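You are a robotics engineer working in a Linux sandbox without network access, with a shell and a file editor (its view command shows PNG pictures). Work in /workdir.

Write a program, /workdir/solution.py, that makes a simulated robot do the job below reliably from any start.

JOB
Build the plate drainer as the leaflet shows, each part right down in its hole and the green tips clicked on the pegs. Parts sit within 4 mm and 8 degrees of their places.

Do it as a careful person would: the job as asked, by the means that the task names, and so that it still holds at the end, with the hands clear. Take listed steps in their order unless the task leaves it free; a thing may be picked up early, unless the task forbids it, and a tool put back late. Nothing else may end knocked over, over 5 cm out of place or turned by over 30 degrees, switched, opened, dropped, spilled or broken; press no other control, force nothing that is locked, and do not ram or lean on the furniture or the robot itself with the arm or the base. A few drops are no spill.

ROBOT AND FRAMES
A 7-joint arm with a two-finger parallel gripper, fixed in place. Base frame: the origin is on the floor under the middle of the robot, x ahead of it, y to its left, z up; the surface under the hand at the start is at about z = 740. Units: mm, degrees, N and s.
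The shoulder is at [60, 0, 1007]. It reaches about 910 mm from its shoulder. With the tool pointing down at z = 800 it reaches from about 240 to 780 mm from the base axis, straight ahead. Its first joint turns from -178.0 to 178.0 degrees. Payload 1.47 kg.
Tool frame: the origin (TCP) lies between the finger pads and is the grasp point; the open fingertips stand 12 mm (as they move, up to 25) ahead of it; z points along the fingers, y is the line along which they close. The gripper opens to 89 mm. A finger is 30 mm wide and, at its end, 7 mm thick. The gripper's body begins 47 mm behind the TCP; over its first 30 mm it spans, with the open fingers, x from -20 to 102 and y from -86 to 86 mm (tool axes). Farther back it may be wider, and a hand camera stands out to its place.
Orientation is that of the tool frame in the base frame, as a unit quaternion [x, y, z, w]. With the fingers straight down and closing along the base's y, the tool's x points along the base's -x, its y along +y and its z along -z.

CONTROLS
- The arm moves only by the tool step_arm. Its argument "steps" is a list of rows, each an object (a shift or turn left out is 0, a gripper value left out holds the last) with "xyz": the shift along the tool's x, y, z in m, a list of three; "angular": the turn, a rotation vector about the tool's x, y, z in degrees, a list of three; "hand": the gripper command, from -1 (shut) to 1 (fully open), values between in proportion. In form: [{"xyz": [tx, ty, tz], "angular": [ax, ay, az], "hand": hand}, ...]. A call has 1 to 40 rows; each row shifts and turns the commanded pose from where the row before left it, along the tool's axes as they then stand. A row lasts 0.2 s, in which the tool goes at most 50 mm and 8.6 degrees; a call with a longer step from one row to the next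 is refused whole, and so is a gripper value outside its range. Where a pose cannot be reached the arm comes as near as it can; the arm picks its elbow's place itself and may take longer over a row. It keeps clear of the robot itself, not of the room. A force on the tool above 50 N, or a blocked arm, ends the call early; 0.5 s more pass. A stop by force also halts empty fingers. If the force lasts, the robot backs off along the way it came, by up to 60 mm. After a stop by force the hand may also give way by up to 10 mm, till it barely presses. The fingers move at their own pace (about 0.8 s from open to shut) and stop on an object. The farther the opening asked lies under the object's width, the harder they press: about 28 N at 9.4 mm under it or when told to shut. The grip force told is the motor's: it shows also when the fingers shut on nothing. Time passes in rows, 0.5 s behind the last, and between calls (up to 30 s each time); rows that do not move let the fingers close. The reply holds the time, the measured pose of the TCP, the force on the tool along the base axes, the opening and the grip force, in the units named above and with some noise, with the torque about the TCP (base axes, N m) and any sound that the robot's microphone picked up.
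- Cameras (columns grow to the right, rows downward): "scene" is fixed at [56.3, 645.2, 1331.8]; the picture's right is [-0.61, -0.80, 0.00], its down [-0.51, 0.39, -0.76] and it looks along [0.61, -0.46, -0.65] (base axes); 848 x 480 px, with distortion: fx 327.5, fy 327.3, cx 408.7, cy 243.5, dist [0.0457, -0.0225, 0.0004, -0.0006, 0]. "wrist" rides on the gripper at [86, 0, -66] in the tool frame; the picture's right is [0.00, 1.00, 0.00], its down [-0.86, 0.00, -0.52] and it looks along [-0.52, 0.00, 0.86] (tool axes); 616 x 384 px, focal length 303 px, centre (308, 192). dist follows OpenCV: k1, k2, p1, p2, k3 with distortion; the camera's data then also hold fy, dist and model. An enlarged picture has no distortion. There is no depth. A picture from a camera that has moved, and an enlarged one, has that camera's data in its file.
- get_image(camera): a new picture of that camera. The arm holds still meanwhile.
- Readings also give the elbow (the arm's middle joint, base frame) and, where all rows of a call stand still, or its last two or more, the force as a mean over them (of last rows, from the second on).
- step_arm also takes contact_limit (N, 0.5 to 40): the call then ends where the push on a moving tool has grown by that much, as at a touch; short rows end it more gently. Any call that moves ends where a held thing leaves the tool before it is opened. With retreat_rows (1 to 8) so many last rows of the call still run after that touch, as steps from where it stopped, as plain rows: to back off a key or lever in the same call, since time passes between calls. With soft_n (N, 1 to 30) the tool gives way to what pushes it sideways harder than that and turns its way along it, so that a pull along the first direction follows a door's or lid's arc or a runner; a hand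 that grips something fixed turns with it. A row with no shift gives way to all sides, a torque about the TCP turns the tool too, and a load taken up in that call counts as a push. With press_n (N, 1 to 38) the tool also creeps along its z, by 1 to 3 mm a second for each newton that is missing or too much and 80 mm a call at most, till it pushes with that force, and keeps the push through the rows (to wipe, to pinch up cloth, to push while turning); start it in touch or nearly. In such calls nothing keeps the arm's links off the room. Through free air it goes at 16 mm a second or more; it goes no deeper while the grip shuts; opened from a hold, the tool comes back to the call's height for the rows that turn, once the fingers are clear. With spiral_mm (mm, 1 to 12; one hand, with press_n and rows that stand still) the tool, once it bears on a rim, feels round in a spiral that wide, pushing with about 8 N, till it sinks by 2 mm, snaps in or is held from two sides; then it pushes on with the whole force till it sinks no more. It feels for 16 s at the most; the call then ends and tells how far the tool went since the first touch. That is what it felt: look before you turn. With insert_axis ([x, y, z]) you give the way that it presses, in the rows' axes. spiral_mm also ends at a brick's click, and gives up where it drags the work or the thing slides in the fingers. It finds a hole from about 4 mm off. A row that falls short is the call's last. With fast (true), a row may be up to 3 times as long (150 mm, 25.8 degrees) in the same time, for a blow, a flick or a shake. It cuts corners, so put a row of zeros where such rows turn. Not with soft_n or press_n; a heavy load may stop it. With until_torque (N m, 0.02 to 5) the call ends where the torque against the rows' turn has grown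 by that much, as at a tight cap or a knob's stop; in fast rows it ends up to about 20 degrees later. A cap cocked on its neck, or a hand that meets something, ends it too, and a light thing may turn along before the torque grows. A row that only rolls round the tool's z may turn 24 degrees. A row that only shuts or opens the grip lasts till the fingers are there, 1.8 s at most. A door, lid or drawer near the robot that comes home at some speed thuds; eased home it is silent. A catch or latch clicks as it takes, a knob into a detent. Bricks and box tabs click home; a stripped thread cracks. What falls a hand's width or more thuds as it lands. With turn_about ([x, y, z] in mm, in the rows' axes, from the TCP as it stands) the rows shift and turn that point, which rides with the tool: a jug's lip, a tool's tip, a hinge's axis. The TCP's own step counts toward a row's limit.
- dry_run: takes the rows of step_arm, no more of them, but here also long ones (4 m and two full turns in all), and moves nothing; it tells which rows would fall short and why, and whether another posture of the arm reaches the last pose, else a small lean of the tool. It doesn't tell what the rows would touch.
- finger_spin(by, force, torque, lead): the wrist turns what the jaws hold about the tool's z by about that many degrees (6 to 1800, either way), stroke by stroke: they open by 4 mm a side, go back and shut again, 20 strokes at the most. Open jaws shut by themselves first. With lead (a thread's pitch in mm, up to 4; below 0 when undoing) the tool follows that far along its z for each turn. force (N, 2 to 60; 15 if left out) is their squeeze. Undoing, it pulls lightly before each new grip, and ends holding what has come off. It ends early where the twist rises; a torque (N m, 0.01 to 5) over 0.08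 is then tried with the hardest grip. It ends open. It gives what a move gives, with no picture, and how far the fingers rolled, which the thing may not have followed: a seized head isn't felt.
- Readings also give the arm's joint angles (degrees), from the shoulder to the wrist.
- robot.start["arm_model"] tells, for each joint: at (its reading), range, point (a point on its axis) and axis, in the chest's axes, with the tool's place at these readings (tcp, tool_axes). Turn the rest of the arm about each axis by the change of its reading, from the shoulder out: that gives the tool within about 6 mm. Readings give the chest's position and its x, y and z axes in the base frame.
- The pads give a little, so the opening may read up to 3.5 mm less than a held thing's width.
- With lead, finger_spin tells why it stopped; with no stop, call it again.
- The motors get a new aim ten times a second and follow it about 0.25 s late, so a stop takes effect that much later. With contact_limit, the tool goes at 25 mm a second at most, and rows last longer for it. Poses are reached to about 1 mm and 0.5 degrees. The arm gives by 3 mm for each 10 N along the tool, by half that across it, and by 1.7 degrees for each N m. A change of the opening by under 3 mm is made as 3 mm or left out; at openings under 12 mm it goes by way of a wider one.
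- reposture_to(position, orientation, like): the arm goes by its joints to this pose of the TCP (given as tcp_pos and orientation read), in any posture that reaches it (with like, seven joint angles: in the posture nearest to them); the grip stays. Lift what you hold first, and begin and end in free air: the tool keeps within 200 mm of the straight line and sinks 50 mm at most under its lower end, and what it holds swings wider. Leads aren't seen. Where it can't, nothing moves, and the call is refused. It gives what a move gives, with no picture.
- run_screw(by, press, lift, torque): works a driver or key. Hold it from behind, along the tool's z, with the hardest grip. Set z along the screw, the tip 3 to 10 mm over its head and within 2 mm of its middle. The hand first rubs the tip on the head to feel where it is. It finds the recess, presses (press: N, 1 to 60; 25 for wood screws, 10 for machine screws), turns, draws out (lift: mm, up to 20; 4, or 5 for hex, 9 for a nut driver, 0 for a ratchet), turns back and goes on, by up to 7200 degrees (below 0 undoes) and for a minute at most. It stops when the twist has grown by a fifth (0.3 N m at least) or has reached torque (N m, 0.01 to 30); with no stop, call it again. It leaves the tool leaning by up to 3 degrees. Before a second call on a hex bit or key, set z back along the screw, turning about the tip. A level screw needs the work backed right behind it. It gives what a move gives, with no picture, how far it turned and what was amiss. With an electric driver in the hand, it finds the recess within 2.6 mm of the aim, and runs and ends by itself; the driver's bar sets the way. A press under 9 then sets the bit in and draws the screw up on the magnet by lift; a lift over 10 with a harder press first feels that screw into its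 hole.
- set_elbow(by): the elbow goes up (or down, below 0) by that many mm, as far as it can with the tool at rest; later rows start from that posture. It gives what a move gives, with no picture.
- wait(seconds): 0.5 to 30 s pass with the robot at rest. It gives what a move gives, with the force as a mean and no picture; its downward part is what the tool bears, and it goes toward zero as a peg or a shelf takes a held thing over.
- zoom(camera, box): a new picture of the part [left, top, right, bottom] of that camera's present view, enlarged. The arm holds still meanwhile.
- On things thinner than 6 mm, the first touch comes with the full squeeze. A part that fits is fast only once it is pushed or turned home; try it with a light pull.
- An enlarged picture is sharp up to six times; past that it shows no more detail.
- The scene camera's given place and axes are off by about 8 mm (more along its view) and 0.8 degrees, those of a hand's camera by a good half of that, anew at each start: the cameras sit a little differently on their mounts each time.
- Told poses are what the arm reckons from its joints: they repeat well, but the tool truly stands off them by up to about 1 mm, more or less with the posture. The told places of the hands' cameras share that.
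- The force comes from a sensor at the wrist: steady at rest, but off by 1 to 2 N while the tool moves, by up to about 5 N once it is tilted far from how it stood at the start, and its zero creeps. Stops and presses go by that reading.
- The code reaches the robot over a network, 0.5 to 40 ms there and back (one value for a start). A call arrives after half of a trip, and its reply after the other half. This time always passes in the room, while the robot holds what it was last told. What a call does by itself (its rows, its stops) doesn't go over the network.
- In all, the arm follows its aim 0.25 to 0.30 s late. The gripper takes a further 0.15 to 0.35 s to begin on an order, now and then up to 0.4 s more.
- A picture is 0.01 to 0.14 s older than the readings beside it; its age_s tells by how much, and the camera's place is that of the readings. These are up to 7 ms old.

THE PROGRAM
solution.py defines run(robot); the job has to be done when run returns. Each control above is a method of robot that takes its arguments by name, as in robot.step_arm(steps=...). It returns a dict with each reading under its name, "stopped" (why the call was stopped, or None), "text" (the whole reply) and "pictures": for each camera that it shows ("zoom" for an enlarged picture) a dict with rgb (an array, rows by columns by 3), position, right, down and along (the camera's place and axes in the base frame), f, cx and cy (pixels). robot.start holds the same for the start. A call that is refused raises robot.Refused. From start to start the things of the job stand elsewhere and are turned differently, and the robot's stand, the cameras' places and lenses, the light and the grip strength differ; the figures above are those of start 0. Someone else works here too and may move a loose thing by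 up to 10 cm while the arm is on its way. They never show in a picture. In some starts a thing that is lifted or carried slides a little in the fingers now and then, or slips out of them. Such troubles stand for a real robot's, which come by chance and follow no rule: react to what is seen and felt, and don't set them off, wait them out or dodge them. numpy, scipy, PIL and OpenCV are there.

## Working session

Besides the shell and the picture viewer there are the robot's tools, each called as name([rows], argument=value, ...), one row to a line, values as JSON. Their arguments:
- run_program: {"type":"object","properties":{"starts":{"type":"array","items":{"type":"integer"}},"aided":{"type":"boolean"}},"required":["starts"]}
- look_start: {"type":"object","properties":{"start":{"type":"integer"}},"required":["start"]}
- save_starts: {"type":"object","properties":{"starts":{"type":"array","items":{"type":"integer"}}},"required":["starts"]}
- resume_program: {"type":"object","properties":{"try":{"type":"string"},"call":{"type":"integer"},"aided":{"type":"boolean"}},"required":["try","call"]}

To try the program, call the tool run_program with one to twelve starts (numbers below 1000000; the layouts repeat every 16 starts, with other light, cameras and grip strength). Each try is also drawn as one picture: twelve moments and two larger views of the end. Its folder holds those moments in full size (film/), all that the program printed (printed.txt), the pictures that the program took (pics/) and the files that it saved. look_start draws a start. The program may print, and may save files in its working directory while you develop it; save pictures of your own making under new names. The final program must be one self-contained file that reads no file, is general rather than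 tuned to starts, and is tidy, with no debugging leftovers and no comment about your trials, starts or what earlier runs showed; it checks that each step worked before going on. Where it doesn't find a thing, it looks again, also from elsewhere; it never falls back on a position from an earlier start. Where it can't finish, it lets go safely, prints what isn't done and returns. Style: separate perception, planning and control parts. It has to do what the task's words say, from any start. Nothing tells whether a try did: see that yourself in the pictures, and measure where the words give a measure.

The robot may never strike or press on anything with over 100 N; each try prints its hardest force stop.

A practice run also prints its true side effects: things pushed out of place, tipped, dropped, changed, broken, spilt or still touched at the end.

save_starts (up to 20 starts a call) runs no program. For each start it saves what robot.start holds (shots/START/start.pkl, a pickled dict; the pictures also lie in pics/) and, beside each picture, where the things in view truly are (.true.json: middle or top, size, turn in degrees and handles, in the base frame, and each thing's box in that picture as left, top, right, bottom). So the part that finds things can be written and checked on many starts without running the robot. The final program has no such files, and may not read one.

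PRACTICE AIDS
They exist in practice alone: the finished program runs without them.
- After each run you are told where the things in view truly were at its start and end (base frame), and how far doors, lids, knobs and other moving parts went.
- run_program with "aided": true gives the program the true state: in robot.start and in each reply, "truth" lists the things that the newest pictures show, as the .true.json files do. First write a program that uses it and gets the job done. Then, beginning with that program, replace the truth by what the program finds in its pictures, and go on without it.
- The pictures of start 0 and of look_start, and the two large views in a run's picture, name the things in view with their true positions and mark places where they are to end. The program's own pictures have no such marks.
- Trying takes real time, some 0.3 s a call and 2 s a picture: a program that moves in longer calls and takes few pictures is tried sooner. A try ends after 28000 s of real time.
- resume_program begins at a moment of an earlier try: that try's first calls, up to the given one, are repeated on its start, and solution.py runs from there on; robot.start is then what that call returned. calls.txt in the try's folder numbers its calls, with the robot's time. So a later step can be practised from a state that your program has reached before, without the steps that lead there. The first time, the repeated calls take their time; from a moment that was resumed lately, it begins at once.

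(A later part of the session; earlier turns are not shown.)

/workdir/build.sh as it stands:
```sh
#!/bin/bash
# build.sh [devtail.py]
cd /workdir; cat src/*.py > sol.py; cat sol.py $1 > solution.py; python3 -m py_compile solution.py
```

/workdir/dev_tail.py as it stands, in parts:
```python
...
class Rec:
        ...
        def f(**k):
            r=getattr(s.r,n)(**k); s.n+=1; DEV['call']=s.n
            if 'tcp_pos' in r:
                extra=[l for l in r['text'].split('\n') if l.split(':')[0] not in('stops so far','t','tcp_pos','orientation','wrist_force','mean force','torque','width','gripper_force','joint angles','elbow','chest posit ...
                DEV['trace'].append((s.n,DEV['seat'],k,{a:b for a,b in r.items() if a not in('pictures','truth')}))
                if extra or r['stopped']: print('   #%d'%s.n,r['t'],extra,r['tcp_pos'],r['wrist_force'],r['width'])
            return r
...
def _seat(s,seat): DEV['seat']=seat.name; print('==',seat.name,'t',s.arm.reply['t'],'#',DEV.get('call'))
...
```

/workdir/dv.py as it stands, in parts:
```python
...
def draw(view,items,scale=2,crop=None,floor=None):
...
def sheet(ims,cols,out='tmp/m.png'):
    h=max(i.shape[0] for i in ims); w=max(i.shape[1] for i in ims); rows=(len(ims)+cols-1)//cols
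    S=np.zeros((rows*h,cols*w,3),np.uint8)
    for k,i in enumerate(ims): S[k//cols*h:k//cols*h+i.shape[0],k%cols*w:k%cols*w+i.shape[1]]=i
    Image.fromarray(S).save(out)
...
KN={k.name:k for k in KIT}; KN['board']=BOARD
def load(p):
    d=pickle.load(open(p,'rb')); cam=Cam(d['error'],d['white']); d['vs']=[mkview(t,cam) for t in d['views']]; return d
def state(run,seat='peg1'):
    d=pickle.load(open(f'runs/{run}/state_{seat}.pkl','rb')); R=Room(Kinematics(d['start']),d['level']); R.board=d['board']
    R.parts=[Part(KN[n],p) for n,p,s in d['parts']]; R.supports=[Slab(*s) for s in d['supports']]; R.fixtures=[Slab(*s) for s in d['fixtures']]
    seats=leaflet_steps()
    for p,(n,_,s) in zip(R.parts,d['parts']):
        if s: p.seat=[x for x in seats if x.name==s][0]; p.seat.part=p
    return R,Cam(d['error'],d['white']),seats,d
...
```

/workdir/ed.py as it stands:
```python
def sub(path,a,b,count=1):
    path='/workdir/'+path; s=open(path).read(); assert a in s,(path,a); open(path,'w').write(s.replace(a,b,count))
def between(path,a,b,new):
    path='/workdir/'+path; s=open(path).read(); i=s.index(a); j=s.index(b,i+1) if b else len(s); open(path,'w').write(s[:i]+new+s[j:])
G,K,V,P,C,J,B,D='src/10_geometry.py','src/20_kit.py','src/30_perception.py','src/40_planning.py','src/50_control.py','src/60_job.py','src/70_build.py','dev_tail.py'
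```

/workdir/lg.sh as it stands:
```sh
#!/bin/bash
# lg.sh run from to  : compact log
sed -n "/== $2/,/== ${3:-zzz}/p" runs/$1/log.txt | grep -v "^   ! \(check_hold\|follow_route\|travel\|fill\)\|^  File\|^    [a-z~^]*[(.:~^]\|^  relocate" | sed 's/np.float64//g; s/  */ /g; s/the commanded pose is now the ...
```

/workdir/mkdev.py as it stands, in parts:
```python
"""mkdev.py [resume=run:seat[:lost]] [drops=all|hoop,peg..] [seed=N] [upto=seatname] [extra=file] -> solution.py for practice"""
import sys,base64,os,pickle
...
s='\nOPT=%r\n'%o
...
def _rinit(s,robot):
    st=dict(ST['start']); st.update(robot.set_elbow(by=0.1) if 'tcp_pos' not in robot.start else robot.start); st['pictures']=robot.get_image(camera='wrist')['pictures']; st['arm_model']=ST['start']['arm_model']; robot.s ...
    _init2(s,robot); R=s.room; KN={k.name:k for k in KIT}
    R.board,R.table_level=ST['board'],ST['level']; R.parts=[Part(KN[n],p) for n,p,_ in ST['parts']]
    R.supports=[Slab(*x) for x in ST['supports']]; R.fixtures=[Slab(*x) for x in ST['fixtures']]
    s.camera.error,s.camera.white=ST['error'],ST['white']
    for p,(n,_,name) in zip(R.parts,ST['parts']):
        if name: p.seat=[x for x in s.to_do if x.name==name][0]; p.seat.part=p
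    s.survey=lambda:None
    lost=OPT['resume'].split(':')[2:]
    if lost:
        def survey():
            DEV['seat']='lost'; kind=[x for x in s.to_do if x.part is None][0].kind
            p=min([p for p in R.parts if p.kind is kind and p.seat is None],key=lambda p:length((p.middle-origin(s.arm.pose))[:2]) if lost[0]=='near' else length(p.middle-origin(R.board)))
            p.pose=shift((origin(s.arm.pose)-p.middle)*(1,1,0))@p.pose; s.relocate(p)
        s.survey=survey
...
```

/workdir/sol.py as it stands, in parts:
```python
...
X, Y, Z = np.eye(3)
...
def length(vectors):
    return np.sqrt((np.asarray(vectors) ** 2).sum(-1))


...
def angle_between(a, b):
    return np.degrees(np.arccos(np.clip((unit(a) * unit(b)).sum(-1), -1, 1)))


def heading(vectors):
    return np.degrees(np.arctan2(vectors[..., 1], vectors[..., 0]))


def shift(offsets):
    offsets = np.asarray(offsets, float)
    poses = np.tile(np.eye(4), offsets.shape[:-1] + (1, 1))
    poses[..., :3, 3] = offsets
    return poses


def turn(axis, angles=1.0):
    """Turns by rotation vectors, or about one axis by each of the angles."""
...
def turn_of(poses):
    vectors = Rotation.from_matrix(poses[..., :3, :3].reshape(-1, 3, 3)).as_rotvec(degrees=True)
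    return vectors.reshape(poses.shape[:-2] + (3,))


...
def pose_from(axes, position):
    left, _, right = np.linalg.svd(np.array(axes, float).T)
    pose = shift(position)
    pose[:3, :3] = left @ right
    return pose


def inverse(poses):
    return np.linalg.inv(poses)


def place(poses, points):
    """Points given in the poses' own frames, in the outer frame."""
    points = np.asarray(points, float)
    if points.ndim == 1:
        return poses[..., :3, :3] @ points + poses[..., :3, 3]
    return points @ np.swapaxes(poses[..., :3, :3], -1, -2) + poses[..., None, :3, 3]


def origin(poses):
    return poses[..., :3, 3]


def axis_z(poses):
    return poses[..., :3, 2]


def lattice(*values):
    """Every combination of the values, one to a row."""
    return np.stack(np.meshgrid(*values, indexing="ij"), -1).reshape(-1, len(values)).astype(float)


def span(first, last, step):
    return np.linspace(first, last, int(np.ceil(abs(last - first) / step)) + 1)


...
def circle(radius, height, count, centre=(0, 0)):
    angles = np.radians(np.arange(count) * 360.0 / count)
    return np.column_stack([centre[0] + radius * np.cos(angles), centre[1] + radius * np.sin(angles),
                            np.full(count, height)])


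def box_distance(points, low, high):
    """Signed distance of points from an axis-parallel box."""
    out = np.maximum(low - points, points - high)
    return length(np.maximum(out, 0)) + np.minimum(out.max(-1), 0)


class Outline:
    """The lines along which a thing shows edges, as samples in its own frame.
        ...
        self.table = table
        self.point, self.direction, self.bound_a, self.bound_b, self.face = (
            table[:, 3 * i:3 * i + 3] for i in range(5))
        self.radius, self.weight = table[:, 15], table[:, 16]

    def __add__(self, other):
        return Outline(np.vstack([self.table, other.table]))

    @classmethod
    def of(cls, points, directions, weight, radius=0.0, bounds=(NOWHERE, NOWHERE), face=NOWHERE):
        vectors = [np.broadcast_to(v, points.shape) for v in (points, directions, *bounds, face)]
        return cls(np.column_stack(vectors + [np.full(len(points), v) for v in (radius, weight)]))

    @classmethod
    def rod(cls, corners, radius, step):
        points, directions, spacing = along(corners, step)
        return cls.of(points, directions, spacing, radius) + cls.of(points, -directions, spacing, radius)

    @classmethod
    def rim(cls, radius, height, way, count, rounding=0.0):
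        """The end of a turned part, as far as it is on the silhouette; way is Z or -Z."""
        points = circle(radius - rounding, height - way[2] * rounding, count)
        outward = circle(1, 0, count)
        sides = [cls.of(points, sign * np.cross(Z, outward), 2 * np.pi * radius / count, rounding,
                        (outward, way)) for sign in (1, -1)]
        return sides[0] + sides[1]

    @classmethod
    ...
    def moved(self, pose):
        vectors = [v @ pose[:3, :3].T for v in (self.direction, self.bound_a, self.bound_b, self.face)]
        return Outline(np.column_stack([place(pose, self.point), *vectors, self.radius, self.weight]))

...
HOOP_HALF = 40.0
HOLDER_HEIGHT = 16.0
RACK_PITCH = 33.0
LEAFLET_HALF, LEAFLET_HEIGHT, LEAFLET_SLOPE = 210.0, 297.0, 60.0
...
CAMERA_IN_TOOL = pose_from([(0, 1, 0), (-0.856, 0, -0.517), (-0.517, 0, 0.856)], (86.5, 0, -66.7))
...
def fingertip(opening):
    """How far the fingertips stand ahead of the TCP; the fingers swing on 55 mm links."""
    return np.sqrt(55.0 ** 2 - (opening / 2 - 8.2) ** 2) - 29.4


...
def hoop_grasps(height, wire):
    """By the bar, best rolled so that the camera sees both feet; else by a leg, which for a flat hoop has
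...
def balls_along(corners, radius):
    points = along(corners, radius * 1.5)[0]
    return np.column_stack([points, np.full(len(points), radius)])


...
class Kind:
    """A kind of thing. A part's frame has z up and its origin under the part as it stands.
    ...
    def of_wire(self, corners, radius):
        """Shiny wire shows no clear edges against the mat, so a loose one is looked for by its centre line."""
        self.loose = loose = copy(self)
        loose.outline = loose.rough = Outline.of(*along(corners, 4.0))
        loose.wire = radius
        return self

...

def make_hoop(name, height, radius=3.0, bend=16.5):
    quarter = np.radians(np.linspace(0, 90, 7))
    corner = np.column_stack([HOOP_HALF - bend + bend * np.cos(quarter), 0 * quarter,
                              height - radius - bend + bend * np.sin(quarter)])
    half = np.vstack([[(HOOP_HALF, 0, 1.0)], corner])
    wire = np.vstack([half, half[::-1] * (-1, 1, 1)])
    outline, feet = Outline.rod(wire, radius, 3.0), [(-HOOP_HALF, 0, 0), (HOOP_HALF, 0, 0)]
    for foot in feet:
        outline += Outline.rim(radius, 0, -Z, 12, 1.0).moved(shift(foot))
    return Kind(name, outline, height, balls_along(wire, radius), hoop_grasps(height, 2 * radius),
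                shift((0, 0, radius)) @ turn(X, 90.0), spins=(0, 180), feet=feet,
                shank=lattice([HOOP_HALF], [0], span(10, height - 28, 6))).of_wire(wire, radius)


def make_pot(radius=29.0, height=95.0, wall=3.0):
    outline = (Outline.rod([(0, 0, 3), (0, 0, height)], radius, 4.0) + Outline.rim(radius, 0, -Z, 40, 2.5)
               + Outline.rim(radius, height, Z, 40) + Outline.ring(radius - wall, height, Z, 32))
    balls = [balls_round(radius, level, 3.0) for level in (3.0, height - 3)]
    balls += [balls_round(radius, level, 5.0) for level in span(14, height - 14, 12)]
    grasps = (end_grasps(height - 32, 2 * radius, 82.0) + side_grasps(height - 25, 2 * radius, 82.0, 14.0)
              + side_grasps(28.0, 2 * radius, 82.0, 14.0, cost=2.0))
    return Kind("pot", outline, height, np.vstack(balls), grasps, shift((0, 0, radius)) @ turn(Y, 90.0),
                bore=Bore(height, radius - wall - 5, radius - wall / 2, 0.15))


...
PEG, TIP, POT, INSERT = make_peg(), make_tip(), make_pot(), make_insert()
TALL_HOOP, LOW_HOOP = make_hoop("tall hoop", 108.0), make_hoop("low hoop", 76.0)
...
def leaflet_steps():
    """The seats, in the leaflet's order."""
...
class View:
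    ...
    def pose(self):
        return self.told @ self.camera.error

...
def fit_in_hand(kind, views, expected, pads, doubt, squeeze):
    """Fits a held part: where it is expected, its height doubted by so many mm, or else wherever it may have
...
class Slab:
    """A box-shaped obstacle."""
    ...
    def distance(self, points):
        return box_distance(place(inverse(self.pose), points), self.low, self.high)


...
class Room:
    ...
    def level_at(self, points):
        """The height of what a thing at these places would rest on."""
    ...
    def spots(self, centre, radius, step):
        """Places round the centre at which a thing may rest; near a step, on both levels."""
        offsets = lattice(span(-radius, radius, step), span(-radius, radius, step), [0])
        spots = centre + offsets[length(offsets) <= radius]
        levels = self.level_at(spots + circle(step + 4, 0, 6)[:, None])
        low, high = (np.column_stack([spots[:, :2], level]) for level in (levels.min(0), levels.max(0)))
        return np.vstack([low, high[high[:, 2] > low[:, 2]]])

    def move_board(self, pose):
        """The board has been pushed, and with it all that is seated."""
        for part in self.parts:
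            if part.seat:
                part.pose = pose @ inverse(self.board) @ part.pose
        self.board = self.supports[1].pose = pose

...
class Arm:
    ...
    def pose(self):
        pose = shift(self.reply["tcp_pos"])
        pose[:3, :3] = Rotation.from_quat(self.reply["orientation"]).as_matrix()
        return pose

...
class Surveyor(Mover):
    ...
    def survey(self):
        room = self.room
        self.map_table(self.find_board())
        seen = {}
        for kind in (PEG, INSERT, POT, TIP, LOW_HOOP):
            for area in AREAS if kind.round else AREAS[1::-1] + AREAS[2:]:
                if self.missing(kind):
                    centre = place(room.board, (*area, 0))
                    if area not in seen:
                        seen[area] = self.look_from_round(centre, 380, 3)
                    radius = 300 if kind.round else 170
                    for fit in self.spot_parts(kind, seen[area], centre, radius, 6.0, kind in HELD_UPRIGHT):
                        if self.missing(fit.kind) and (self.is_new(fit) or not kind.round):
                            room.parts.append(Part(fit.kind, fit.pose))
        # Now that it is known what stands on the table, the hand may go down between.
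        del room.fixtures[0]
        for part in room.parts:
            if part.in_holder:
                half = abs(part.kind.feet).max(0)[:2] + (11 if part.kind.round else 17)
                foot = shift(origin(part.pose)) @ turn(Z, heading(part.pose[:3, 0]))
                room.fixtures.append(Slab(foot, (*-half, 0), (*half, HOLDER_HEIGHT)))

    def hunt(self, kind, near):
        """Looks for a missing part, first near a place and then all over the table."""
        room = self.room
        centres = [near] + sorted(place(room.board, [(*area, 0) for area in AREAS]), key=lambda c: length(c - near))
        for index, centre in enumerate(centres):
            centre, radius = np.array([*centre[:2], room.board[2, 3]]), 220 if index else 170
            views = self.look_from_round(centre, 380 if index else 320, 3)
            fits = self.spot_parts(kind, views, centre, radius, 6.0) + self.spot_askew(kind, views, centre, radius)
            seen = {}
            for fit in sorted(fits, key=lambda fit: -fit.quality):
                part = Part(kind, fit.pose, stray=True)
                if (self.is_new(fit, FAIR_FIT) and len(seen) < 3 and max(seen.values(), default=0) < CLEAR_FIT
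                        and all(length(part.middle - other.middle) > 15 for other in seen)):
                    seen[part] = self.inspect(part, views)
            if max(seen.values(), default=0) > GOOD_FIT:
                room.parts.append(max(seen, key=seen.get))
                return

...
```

```bash
cd /workdir && rm -rf tmp/src_023 && cp -r src tmp/src_023 && cat > tmp/e1.py <<'E'
from ed import *
sub(K,"RACK_PITCH = 33.0","RACK_PITCH, RACK_HALF = 33.0, np.array([57.0, 116.0])")
sub(P,'''    def move_board(self, pose):''','''    def roominess(self, spots, but):
        """How far round each spot the ground is level and bare."""
        balls = self.balls(but)
        gaps = [(length(spots[:, None, :2] - balls[:, :2]) - balls[:, 3]).min(1, initial=np.inf)]
        gaps += [slab.distance(spots + 10 * Z) for slab in self.fixtures]
        gaps += [abs(box_distance(place(inverse(slab.pose), spots)[:, :2], slab.low[:2], slab.high[:2]))
                 for slab in self.supports]
        return np.min(gaps, axis=0)

    def move_board(self, pose):''')
between(J,'''        for part in room.parts:
            if part.in_holder:''','''    def hunt(''','''        for part in room.parts:
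            if part.in_holder and part.kind is PEG:
                foot = shift(origin(part.pose)) @ turn(Z, heading(room.board[:3, 0]))
                room.fixtures.append(Slab(foot, (-11, -11, 0), (11, 11, HOLDER_HEIGHT)))
        racked = np.array([part.pose for part in room.parts if part.in_holder and not part.kind.round])
        if len(racked):
            rack = shift(origin(racked).mean(0)) @ turn(Z, heading(racked[:, :3, 0].mean(0)))
            room.supports.append(Slab(rack, (*-RACK_HALF, 0), (*RACK_HALF, HOLDER_HEIGHT)))

''')
# state loader: convert old per-hoop fixtures into one rack
sub('dv.py','''    seats=leaflet_steps()
''','''    seats=leaflet_steps(); old=[f for f in R.fixtures if abs(f.high[0]-57)<.1]
    if old:
        R.fixtures=[f for f in R.fixtures if f not in old]; ps=np.array([f.pose for f in old]); R.supports.append(Slab(shift(origin(ps).mean(0))@turn(Z,heading(ps[:,:3,0].mean(0))),(*-RACK_HALF,0),(*RACK_HALF,16)))
''')
sub('mkdev.py','''    s.camera.error,s.camera.white=ST''','''    old=[f for f in R.fixtures if abs(f.high[0]-57)<.1]
    if old:
        R.fixtures=[f for f in R.fixtures if f not in old]; ps=np.array([f.pose for f in old]); R.supports.append(Slab(shift(origin(ps).mean(0))@turn(Z,heading(ps[:,:3,0].mean(0))),(*-RACK_HALF,0),(*RACK_HALF,16)))
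    s.camera.error,s.camera.white=ST''')
E
PYTHONPATH=. python3 tmp/e1.py && ./build.sh && cat > t37.py <<'E'
from dv import *
ims=[]
for run,seat in [('023_start35','pot'),('023_start35','hoop1'),('023_start37','hoop4'),('023_start38','hoop4'),('023_start41','hoop5'),('023_start28','hoop1'),('023_start29','hoop1'),('023_start46','tip1')]:
    R,cam,seats,d=state(run,seat)
    g=lattice(span(-300,300,4),span(-680,680,4),[0]); sp=place(R.board,g); sp[:,2]=R.level_at(sp)
    r=R.roominess(sp,None); r[sp[:,2]>R.table_level+11]=0
    im=np.clip(r*2,0,255).reshape(151,341); im=np.dstack([im,im,im]); im[r.reshape(151,341)>75]*=(.4,1,.4)
    reach=length((sp-R.kinematics.shoulder)[:,:2]).reshape(151,341)
    for k in(400,500,600,700): im[abs(reach-k)<2]=(255,0,0)
    im[(sp[:,2]>R.table_level+11).reshape(151,341)]=(120,80,30)
    ims.append(cv2.resize(im[::-1,::-1].astype(np.uint8),None,fx=1.5,fy=1.5)); rk=R.supports[2].pose
    print(run,place(inverse(R.board),R.kinematics.shoulder),origin(inverse(R.board)@R.supports[0].pose),origin(inverse(R.board)@rk),turn_of(inverse(R.board)@rk))
sheet(ims,2)
E
python3 t37.py
```

```text
023_start35 [-506.12   13.66  229.93] [-19.71   2.11 -26.03] [ -9.02 310.79 -26.24] [-0.   -0.   -0.03]
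023_start35 [-506.12   13.66  229.93] [-19.71   2.11 -26.03] [ -9.02 310.79 -26.24] [-0.   -0.   -0.03]
023_start37 [-388.71 -144.44  229.67] [-20.13  -2.02 -26.12] [ -9.99 311.07 -27.87] [ 0.01  0.   -0.03]
023_start38 [-508.02 -138.45  230.18] [-19.87   0.44 -26.17] [-10.05 310.03 -27.59] [ 0.   -0.    0.07]
023_start41 [-507.99 -188.82  230.02] [-19.95   0.74 -26.14] [-10.58 311.22 -27.69] [-0.   0.  -0.1]
023_start28 [-440.6  -143.1   230.89] [-19.71   0.55 -26.15] [ -8.72 310.96 -26.42] [0.   0.   0.01]
023_start29 [-440.09 -145.61  230.24] [-19.63  -0.28 -26.13] [ -9.76 310.47 -27.06] [0.   0.   0.05]
023_start46 [-458.67  -84.75  230.12] [-19.48  -0.69 -26.04] [ -7.53 310.29 -26.94] [0.   0.   0.13]
```

View /workdir/tmp/m.png

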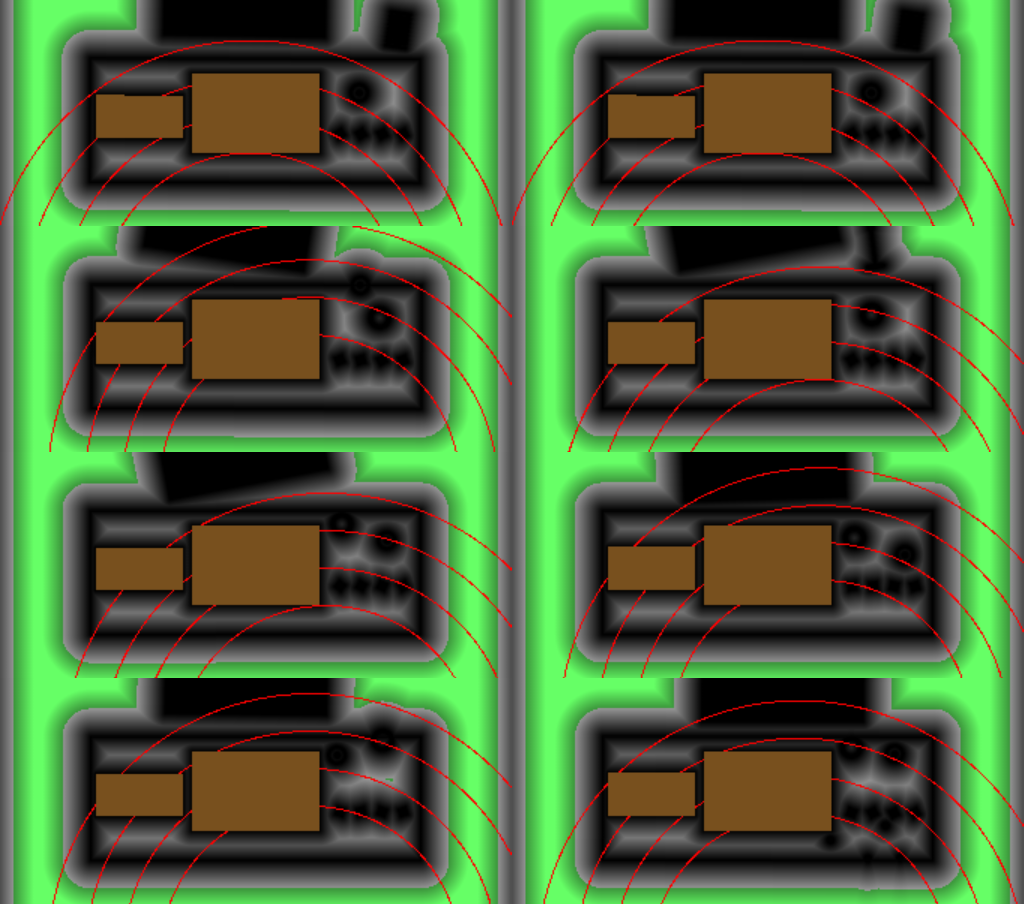

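```bash
cd /workdir && cat > t38.py <<'E'
from dv import *
for K in (TALL_HOOP,LOW_HOOP):
    print(K.name,len(K.grasps))
    for i,g in enumerate(K.grasps):
        if g.rod[2]>.5 and g.point[0]>0 and g.opening>15:
            eye=origin(g.pose@CAMERA_IN_TOOL); far=np.array([-40,0,0.])
            px=place(inverse(g.pose@CAMERA_IN_TOOL),K.feet); px=px[:,:2]/px[:,2:]*303+(308,192)
            tip=place(g.pose,fingertip(6)*Z)
            if g.point[2]==K.height-30: print(i,'cost %.1f'%g.cost,'lvl',g.point[2],'tilt %.0f'%angle_between(axis_z(g.pose),-Z),'sight %.0f'%angle_between(far-eye,-Z),'to y %.0f'%min(angle_between(far-eye,Y),angle_between(far-eye,-Y)),px.round().tolist())
E
python3 t38.py; ./lg.sh 023_start38 'hoop 4' 'hoop 5' | grep -v "press\|flat\|reposture" | head -50
```

```text
tall hoop 308
48 cost 4.5 lvl 78.0 tilt 45 sight 66 to y 39 [[144.0, 116.0], [308.0, 116.0]]
49 cost 4.5 lvl 78.0 tilt 45 sight 23 to y 87 [[435.0, 247.0], [308.0, 247.0]]
64 cost 5.0 lvl 78.0 tilt 60 sight 76 to y 35 [[118.0, 97.0], [308.0, 97.0]]
65 cost 5.0 lvl 78.0 tilt 60 sight 26 to y 78 [[440.0, 281.0], [308.0, 281.0]]
78 cost 5.5 lvl 78.0 tilt 75 sight 87 to y 35 [[80.0, 82.0], [308.0, 82.0]]
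79 cost 5.5 lvl 78.0 tilt 75 sight 31 to y 70 [[448.0, 318.0], [308.0, 318.0]]
94 cost 6.0 lvl 78.0 tilt 90 sight 94 to y 42 [[10.0, 46.0], [308.0, 46.0]]
95 cost 6.0 lvl 78.0 tilt 90 sight 36 to y 64 [[458.0, 369.0], [308.0, 369.0]]
110 cost 6.5 lvl 78.0 tilt 105 sight 100 to y 50 [[-91.0, 11.0], [308.0, 11.0]]
111 cost 6.5 lvl 78.0 tilt 105 sight 43 to y 56 [[470.0, 417.0], [308.0, 417.0]]
132 cost 7.0 lvl 78.0 tilt 120 sight 109 to y 64 [[-202.0, 55.0], [308.0, 55.0]]
133 cost 7.0 lvl 78.0 tilt 120 sight 52 to y 48 [[494.0, 461.0], [308.0, 461.0]]
148 cost 7.5 lvl 78.0 tilt 135 sight 115 to y 82 [[-306.0, 169.0], [308.0, 169.0]]
149 cost 7.5 lvl 78.0 tilt 135 sight 62 to y 41 [[527.0, 506.0], [308.0, 506.0]]
160 cost 8.0 lvl 78.0 tilt 150 sight 114 to y 78 [[-355.0, 336.0], [308.0, 336.0]]
161 cost 8.0 lvl 78.0 tilt 150 sight 72 to y 36 [[574.0, 550.0], [308.0, 550.0]]
low hoop 312
48 cost 4.5 lvl 46.0 tilt 45 sight 76 to y 34 [[135.0, 179.0], [308.0, 179.0]]
49 cost 4.5 lvl 46.0 tilt 45 sight 27 to y 86 [[460.0, 243.0], [308.0, 243.0]]
64 cost 5.0 lvl 46.0 tilt 60 sight 88 to y 32 [[119.0, 173.0], [308.0, 173.0]]
65 cost 5.0 lvl 46.0 tilt 60 sight 30 to y 77 [[463.0, 266.0], [308.0, 266.0]]
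78 cost 5.5 lvl 46.0 tilt 75 sight 100 to y 37 [[98.0, 171.0], [308.0, 171.0]]
79 cost 5.5 lvl 46.0 tilt 75 sight 36 to y 67 [[469.0, 292.0], [308.0, 292.0]]
94 cost 6.0 lvl 46.0 tilt 90 sight 109 to y 45 [[60.0, 156.0], [308.0, 156.0]]
95 cost 6.0 lvl 46.0 tilt 90 sight 42 to y 60 [[475.0, 332.0], [308.0, 332.0]]
110 cost 6.5 lvl 46.0 tilt 105 sight 116 to y 54 [[19.0, 141.0], [308.0, 141.0]]
111 cost 6.5 lvl 46.0 tilt 105 sight 50 to y 51 [[480.0, 365.0], [308.0, 365.0]]
134 cost 7.0 lvl 46.0 tilt 120 sight 125 to y 68 [[-13.0, 168.0], [308.0, 168.0]]
135 cost 7.0 lvl 46.0 tilt 120 sight 60 to y 43 [[495.0, 388.0], [308.0, 388.0]]
150 cost 7.5 lvl 46.0 tilt 135 sight 131 to y 83 [[-35.0, 212.0], [308.0, 212.0]]
151 cost 7.5 lvl 46.0 tilt 135 sight 71 to y 35 [[513.0, 406.0], [308.0, 406.0]]
162 cost 8.0 lvl 46.0 tilt 150 sight 130 to y 80 [[-46.0, 266.0], [308.0, 266.0]]
163 cost 8.0 lvl 46.0 tilt 150 sight 83 to y 32 [[536.0, 418.0], [308.0, 418.0]]
== hoop 4 t 404.3 # 266
 plan 0.5 lean 28 twist -48 grasp 3 stop None cpu 0.2
 confirm q 0.89 moved [-3.64 2.69 -0.07] tilt 8.8
 #273 416.3 ['heard: thud', 'stopped in row 3: the held thing left the tool; '] [14.5, 749.0, 898.3] [0.6, -1.1, 1.7] 0.0
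 ! take Lost('the tall hoop was lost')
 hunt tall hoop [-11. 423. 57.]
 -> tall hoop [-19. 494. -33.] 90 missing 0
 plan 15.9 lean 30 twist 33 grasp 133 stop [ -70. -250. -14.] cpu 14.1
 confirm q 0.81 moved [-0.88 0.39 0.76] tilt 89.5
 inhand q 0.69 foot [-4.25 -2.47 8.97] rot [11.36 0.35 6.53] w 5.7
 #312 517.5 ['stopped in row 2: the held thing left the tool; '] [401.8, 214.7, 792.5] [0.7, -1.6, 2.4] 0.0
 hunt tall hoop [ -70. -249. -9.]
 -> tall hoop [ -67. -253. -23.] 90 missing 0
 plan 6.7 lean 45 twist -77 grasp 48 stop None cpu 0.7
 confirm q 0.71 moved [-1.93 1.7 -0.07] tilt 89.7
 inhand q 0.73 foot [-15.19 2.48 18.15] rot [-12.36 -2.23 -12.16] w 5.9
 inhand q 0.64 foot [ 1.15 2.98 -0.31] rot [ 0.11 -0.49 1.48] w 5.9
 mouth q 0.70 [-0.17 -0.79 0.17] tilt 0.0
 inhand q 0.82 foot [ 0.31 -0.88 0.54] rot [-1.61 0.64 -1.07] w 5.9
 mouth q 0.71 [-0.1 -0.46 0.19] tilt 0.0
 inhand q 0.84 foot [ 0.43 -0.33 -0.55] rot [ 0.12 0.28 -0.05] w 5.9
 mouth q 0.64 [-0.4 -0.57 0.33] tilt 0.0
 inhand q 0.86 foot [ 0.8 -0.93 -0.55] rot [0.92 1.03 0.86] w 5.9
 mouth q 0.68 [ 0.01 -0.66 -0.03] tilt 0.0
 inhand q 0.87 foot [ 0.87 -0.42 -0.76] rot [1.37 0.51 1.54] w 5.9
 mouth q 0.64 [-0.16 -0.59 0.01] tilt 0.0
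 inhand q 0.90 foot [ 2.18 1.02 -2.33] rot [0.53 1.16 1.21] w 5.9
 hunt tall hoop [ -69. -249. 29.]
 -> tall hoop [ -81. -206. -8.] 75 missing 0
 plan 5.1 lean 30 twist -83 grasp 42 stop None cpu 0.9
 confirm q 0.60 moved [ 1.15 -0.77 -0.43] tilt 74.3
 inhand q 0.91 foot [-1.94 -0.11 2.36] rot [ 1.93 -0.11 2.09] w 5.9
 mouth q 0.73 [-0.37 -0.11 -0.23] tilt 0.0
 inhand q 0.90 foot [ 0.56 0.45 -0.62] rot [-0.13 0.88 0.5 ] w 5.9
 mouth q 0.72 [-0.16 -0.24 0.33] tilt 0.0
 inhand q 0.89 foot [-0.17 0. 0.31] rot [0.69 0.38 1.14] w 5.9
 mouth q 0.72 [0.13 0.15 0.33] tilt 0.0
 inhand q 0.84 foot [ 0.52 0.52 -0.53] rot [-0.35 0.45 0.2 ] w 5.9
 mouth q 0.72 [ 0.02 -0.18 0.14] tilt 0.0
 inhand q 0.90 foot [ 0.64 -0.25 -0.34] rot [-0.83 0.23 -0.94] w 5.9
 mouth q 0.71 [-0.07 -0.31 -0.09] tilt 0.0
 inhand q 0.94 foot [ 1.02 0.66 -1.64] rot [-1.09 0.55 -0.91] w 5.9
 hunt tall hoop [ -70. -249. 28.]
 -> tall hoop [ -74. -313. -21.] 92 missing 0
 plan 16.8 lean 13 twist 126 grasp 108 stop [ -70. -250. -14.] cpu 13.6
 confirm q 0.61 moved [-3.65 -0.25 0.18] tilt 92.6
 inhand q 0.87 foot [ 0.5 -0.79 3.57] rot [ 0.52 -1.48 -0.31] w 5.9
 plan 11.0 lean 18 twist -161 grasp 69 stop None cpu 19.7
 confirm q 0.73 moved [ 0.69 0.02 -0.4 ] tilt 92.4
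 inhand q 0.72 foot [-0.31 0.36 -5.01] rot [ 3.68 -3.47 -0.69] w 6.8
```

```bash
cd /workdir && python3 -c "
import json,glob
t=json.load(open(glob.glob('shots/0/pics/*scene.true.json')[0])); t=t.get('things',t) if isinstance(t,dict) else t
for x in t:
    if 'hoop' in x['name'] or 'rack' in x['name']: print(x); 
" | cut -c1-400 | sed -n '1p;2p;8,9p'; cat > t39.py <<'E'
from dv import *
ims=[]
for run,pat in [('023_start41','hoop1_seat'),('023_start41','hoop5_seat'),('023_start28','hoop1_seat'),('023_start39','hoop2_seat'),('023_start46','hoop6_seat'),('023_start31','hoop6_seat')]:
    d=load(sorted(glob.glob(f'runs/{run}/*{pat}.pkl'))[0]); v=d['vs'][0]; n,p=d['items'][0]; k=KN[n]
    for f in k.feet:
        c=place(p,f+(0,0,4)); sc=v.focal/length(c-origin(v.pose))
        s=int(round(11/sc)); ims.append(draw(v,[(k,p,(255,0,0))],s,(c,100)))
    print(run,'px/mm %.1f'%sc,'sight',angle_between(c-origin(v.pose),-Z))
sheet(ims,6)
E
python3 t39.py
```

```text
{'name': 'tall plate hoop', 'centre': [490.0, 558.0, 804.0], 'size': [6.0, 88.0, 109.0], 'yaw': -90.0, 'tilt': 4, 'foot_top_z': [750.0, 859.0], 'box': [295, 292, 326, 346]}
{'name': 'tall plate hoop', 'centre': [490.0, 492.0, 804.0], 'size': [6.0, 88.0, 109.0], 'yaw': -90.0, 'tilt': 4, 'foot_top_z': [750.0, 859.0], 'box': [327, 277, 356, 328]}
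023_start41 px/mm 2.2 sight 17.885066470557362
023_start41 px/mm 2.7 sight 22.000677773973454
023_start28 px/mm 2.2 sight 16.574224246657263
023_start39 px/mm 2.2 sight 18.020008006625087
023_start46 px/mm 2.7 sight 15.282428235702433
023_start31 px/mm 2.7 sight 14.734806879460841
```

View /workdir/tmp/m.png

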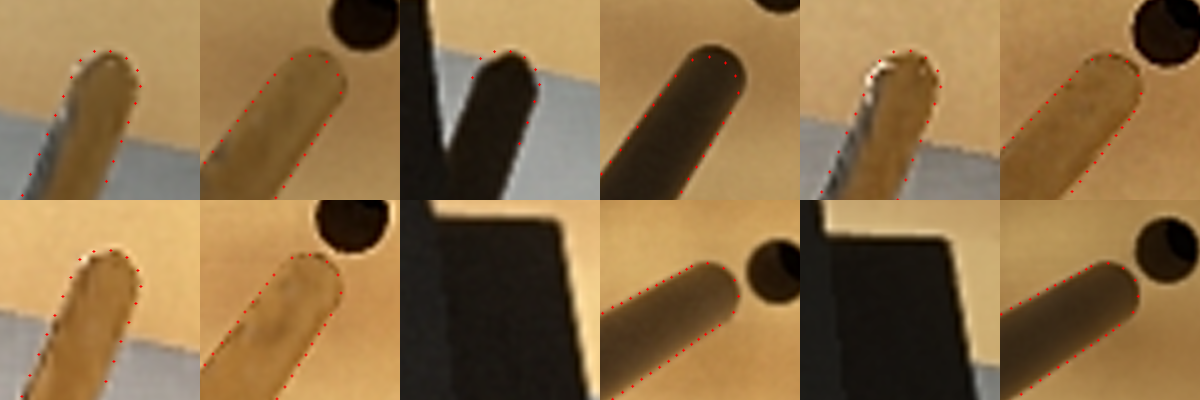

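```bash
cd /workdir && ls runs/023_start41/*inspect*.pkl runs/023_start38/*hoop4_seat*.pkl | head -8; cat > t39.py <<'E'
from dv import *
ims=[]
for f,vi in [(sorted(glob.glob('runs/023_start41/*hoop5_inspect.pkl'))[-1],0),(sorted(glob.glob('runs/023_start41/*hoop5_inspect.pkl'))[-1],1),(sorted(glob.glob('runs/023_start38/*hoop4_seat.pkl'))[2],0),(sorted(glob.glob('runs/023_start38/*hoop4_seat.pkl'))[7],0)]:
    d=load(f); v=d['vs'][vi]; n,p=d['items'][0]; k=KN[n]
    for ft in k.feet:
        c=place(p,ft+(0,0,4)); sc=v.focal/length(c-origin(v.pose))
        s=int(round(13/sc)); ims.append(draw(v,[(k,p,(255,0,0))],s,(c,130)))
    print(f,'px/mm %.1f'%sc,'sight',angle_between(c-origin(v.pose),-axis_z(p)))
sheet(ims,4)
E
python3 t39.py
```

```text
runs/023_start38/o043_hoop4_seat.pkl
runs/023_start38/o044_hoop4_seat.pkl
runs/023_start38/o045_hoop4_seat.pkl
runs/023_start38/o046_hoop4_seat.pkl
runs/023_start38/o047_hoop4_seat.pkl
runs/023_start38/o053_hoop4_seat.pkl
runs/023_start38/o054_hoop4_seat.pkl
runs/023_start38/o055_hoop4_seat.pkl
runs/023_start41/o045_hoop5_inspect.pkl px/mm 2.5 sight 115.65921605470864
runs/023_start41/o045_hoop5_inspect.pkl px/mm 2.5 sight 79.83311112736318
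runs/023_start38/o045_hoop4_seat.pkl px/mm 2.3 sight 62.143607732303785
runs/023_start38/o055_hoop4_seat.pkl px/mm 2.1 sight 68.17672441017375
```

View /workdir/tmp/m.png

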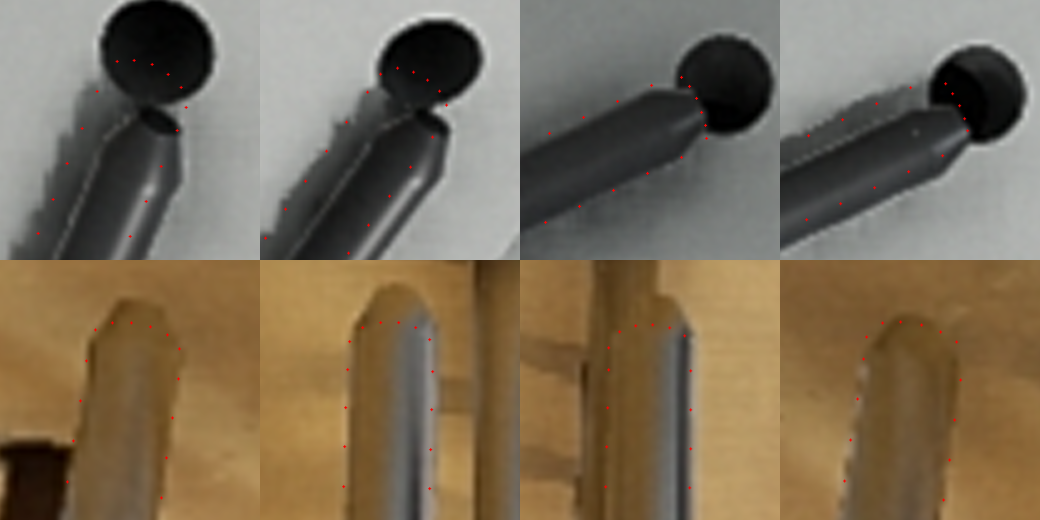

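```bash
cd /workdir && cat > tmp/e2.py <<'E'
from ed import *
between(G,'''    @classmethod
    def rim(''','''    @classmethod
    def ring(''','''    @classmethod
    def rim(cls, radius, height, way, count, rounding=0.0, bend=(0, 90)):
        """The end of a turned part, as far as it is on the silhouette; way is Z or -Z. Round the rim,
        the surface turns from facing outward toward way, between the two angles of bend."""
        points = circle(radius - rounding, height - way[2] * rounding, count)
        outward = circle(1, 0, count)
        bounds = [np.cos(angle) * outward + np.sin(angle) * way for angle in np.radians(np.add(bend, (90, -90)))]
        sides = [cls.of(points, sign * np.cross(Z, outward), 2 * np.pi * radius / count, rounding, bounds)
                 for sign in (1, -1)]
        return sides[0] + sides[1]

''')
between(K,'def make_hoop(','def make_pot(','''def make_hoop(name, height, radius=3.0, bend=16.5, taper=4.0):
    quarter = np.radians(np.linspace(0, 90, 7))
    corner = np.column_stack([HOOP_HALF - bend + bend * np.cos(quarter), 0 * quarter,
                              height - radius - bend + bend * np.sin(quarter)])
    half = np.vstack([[(HOOP_HALF, 0, taper - 1)], corner])
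    wire = np.vstack([half, half[::-1] * (-1, 1, 1)])
    outline, feet = Outline.rod(wire, radius, 3.0), [(-HOOP_HALF, 0, 0), (HOOP_HALF, 0, 0)]
    point = Outline.rim(radius, taper, -Z, 16, bend=(0, 21)) + Outline.rim(radius / 2, 0, -Z, 12, bend=(21, 90))
    for foot in feet:
        outline += point.moved(shift(foot))
    return Kind(name, outline, height, balls_along(wire, radius), hoop_grasps(height, 2 * radius),
                shift((0, 0, radius)) @ turn(X, 90.0), spins=(0, 180), feet=feet,
                shank=lattice([HOOP_HALF], [0], span(10, height - 28, 6))).of_wire(wire, radius)


''')
E
cp sol.py sol_old.py; PYTHONPATH=. python3 tmp/e2.py && ./build.sh && cat > t40.py <<'E'
from dv import *
import sol_old
OLD={k.name:k for k in sol_old.KIT}
for pat in ('hoop[1-4]','hoop[5-7]'):
    D=[]
    for f in sorted(glob.glob(f'runs/02[23]_*/*{pat}_seat.pkl'))[::3]:
        if 'start38' in f: continue
        d=load(f); n,p=d['items'][0]; pads=pose_from([p[:3,0],d['tool'][:3,1],np.cross(p[:3,0],d['tool'][:3,1])],place(p,(KN[n].height-3)*Z))
        a,b=(fit_in_hand(K[n],d['vs'],d['prior'],pads,1.0,0.) for K in (OLD,KN))
        s=np.sign((origin(d['vs'][0].pose)-origin(p))@p[:3,1]); dd=place(inverse(a.pose)@b.pose,KN[n].feet)-KN[n].feet
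        D.append([a.quality,b.quality,*(dd.mean(0)*(1,s,1)),abs(dd[:,:2]).max()])
    D=np.array(D); print(pat,len(D),D.mean(0),D.std(0))
E
python3 t40.py; grep -h "press 4 " runs/023_start{28,39}/log.txt | grep "\], \[" | head -6 | cut -c1-150
```

```text
hoop[1-4] 28 [ 0.89  0.89  0.88  0.44 -0.12  0.97] [0.04 0.04 0.46 0.23 0.12 0.21]
hoop[5-7] 20 [ 0.91  0.9   0.01  0.45 -0.09  0.91] [0.03 0.03 0.9  0.1  0.13 0.22]
  press 4 #210 from [[-0.5, 0.2, 2.8], [-0.5, 0.6, 2.5]] to [[-0.5, -0.2, -10.0], [-0.5, 0.3, -10.3]] F [0.3, -0.1, -0.3] dt 2.2
  press 4 #233 from [[0.3, -0.0, 2.0], [0.3, 0.3, 2.2]] to [[-0.2, 0.2, -7.8], [-0.2, -0.2, -7.9]] F [0.1, -0.2, -0.3] dt 2.1
  press 4 #253 from [[0.3, 0.2, 2.6], [0.3, -0.0, 2.9]] to [[0.1, 0.4, -8.2], [0.1, 0.2, -7.9]] F [-0.5, -0.2, -0.3] dt 2.1
  press 4 #276 from [[0.3, 0.4, 2.5], [0.3, 0.6, 2.4]] to [[-0.8, 0.7, -10.3], [-0.8, 0.7, -10.6]] F [0.2, -0.1, -0.1] dt 2.1
  press 4 #296 from [[-0.2, -0.1, 1.9], [-0.2, -0.4, 1.9]] to [[-0.7, 0.2, -10.0], [-0.7, -0.1, -9.8]] F [0.4, 0.0, 0.0] dt 2.2
  press 4 #321 from [[-0.6, -0.1, 2.5], [-0.6, -0.2, 2.3]] to [[-0.6, -0.0, -8.5], [-0.6, 0.1, -8.7]] F [0.4, 0.0, -0.3] dt 2.2
```

```bash
cd /workdir && cat > t40.py <<'E'
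from dv import *
import sol_old
OLD={k.name:k for k in sol_old.KIT}
for pat in ('hoop[1-4]','hoop[5-7]'):
    D=[]
    for f in sorted(glob.glob(f'runs/02[23]_*/*{pat}_seat.pkl'))[::2]:
        if 'start38' in f: continue
        d=load(f); n,p=d['items'][0]; pads=pose_from([p[:3,0],d['tool'][:3,1],np.cross(p[:3,0],d['tool'][:3,1])],place(p,(KN[n].height-3)*Z))
        a,b=(fit_in_hand(K[n],d['vs'],d['prior'],pads,1.0,0.) for K in (OLD,KN))
        e=origin(d['vs'][0].pose)-origin(p); sx=np.sign(e@p[:3,0]); r=[]
        for x in (a,b):
            m=inverse(d['prior'])@x.pose; r+=[m[0,3]*sx,place(m,KN[n].height*Z)[0]*sx,turn_of(m)[1]*sx,(origin(m)-origin(inverse(d['prior'])@a.pose))[0]*sx]
        D.append(r)
    D=np.array(D); print(pat,len(D),np.median(D,0),np.median(abs(D-np.median(D,0)),0))
E
python3 t40.py
```

```text
hoop[1-4] 40 [-0.68 -0.08  0.35  0.    0.23  0.03 -0.1   0.9 ] [0.42 0.27 0.16 0.   0.45 0.19 0.15 0.05]
hoop[5-7] 30 [-0.83 -0.13  0.66  0.   -0.23 -0.02  0.13  0.9 ] [0.8  0.33 0.46 0.   0.52 0.34 0.28 0.11]
```

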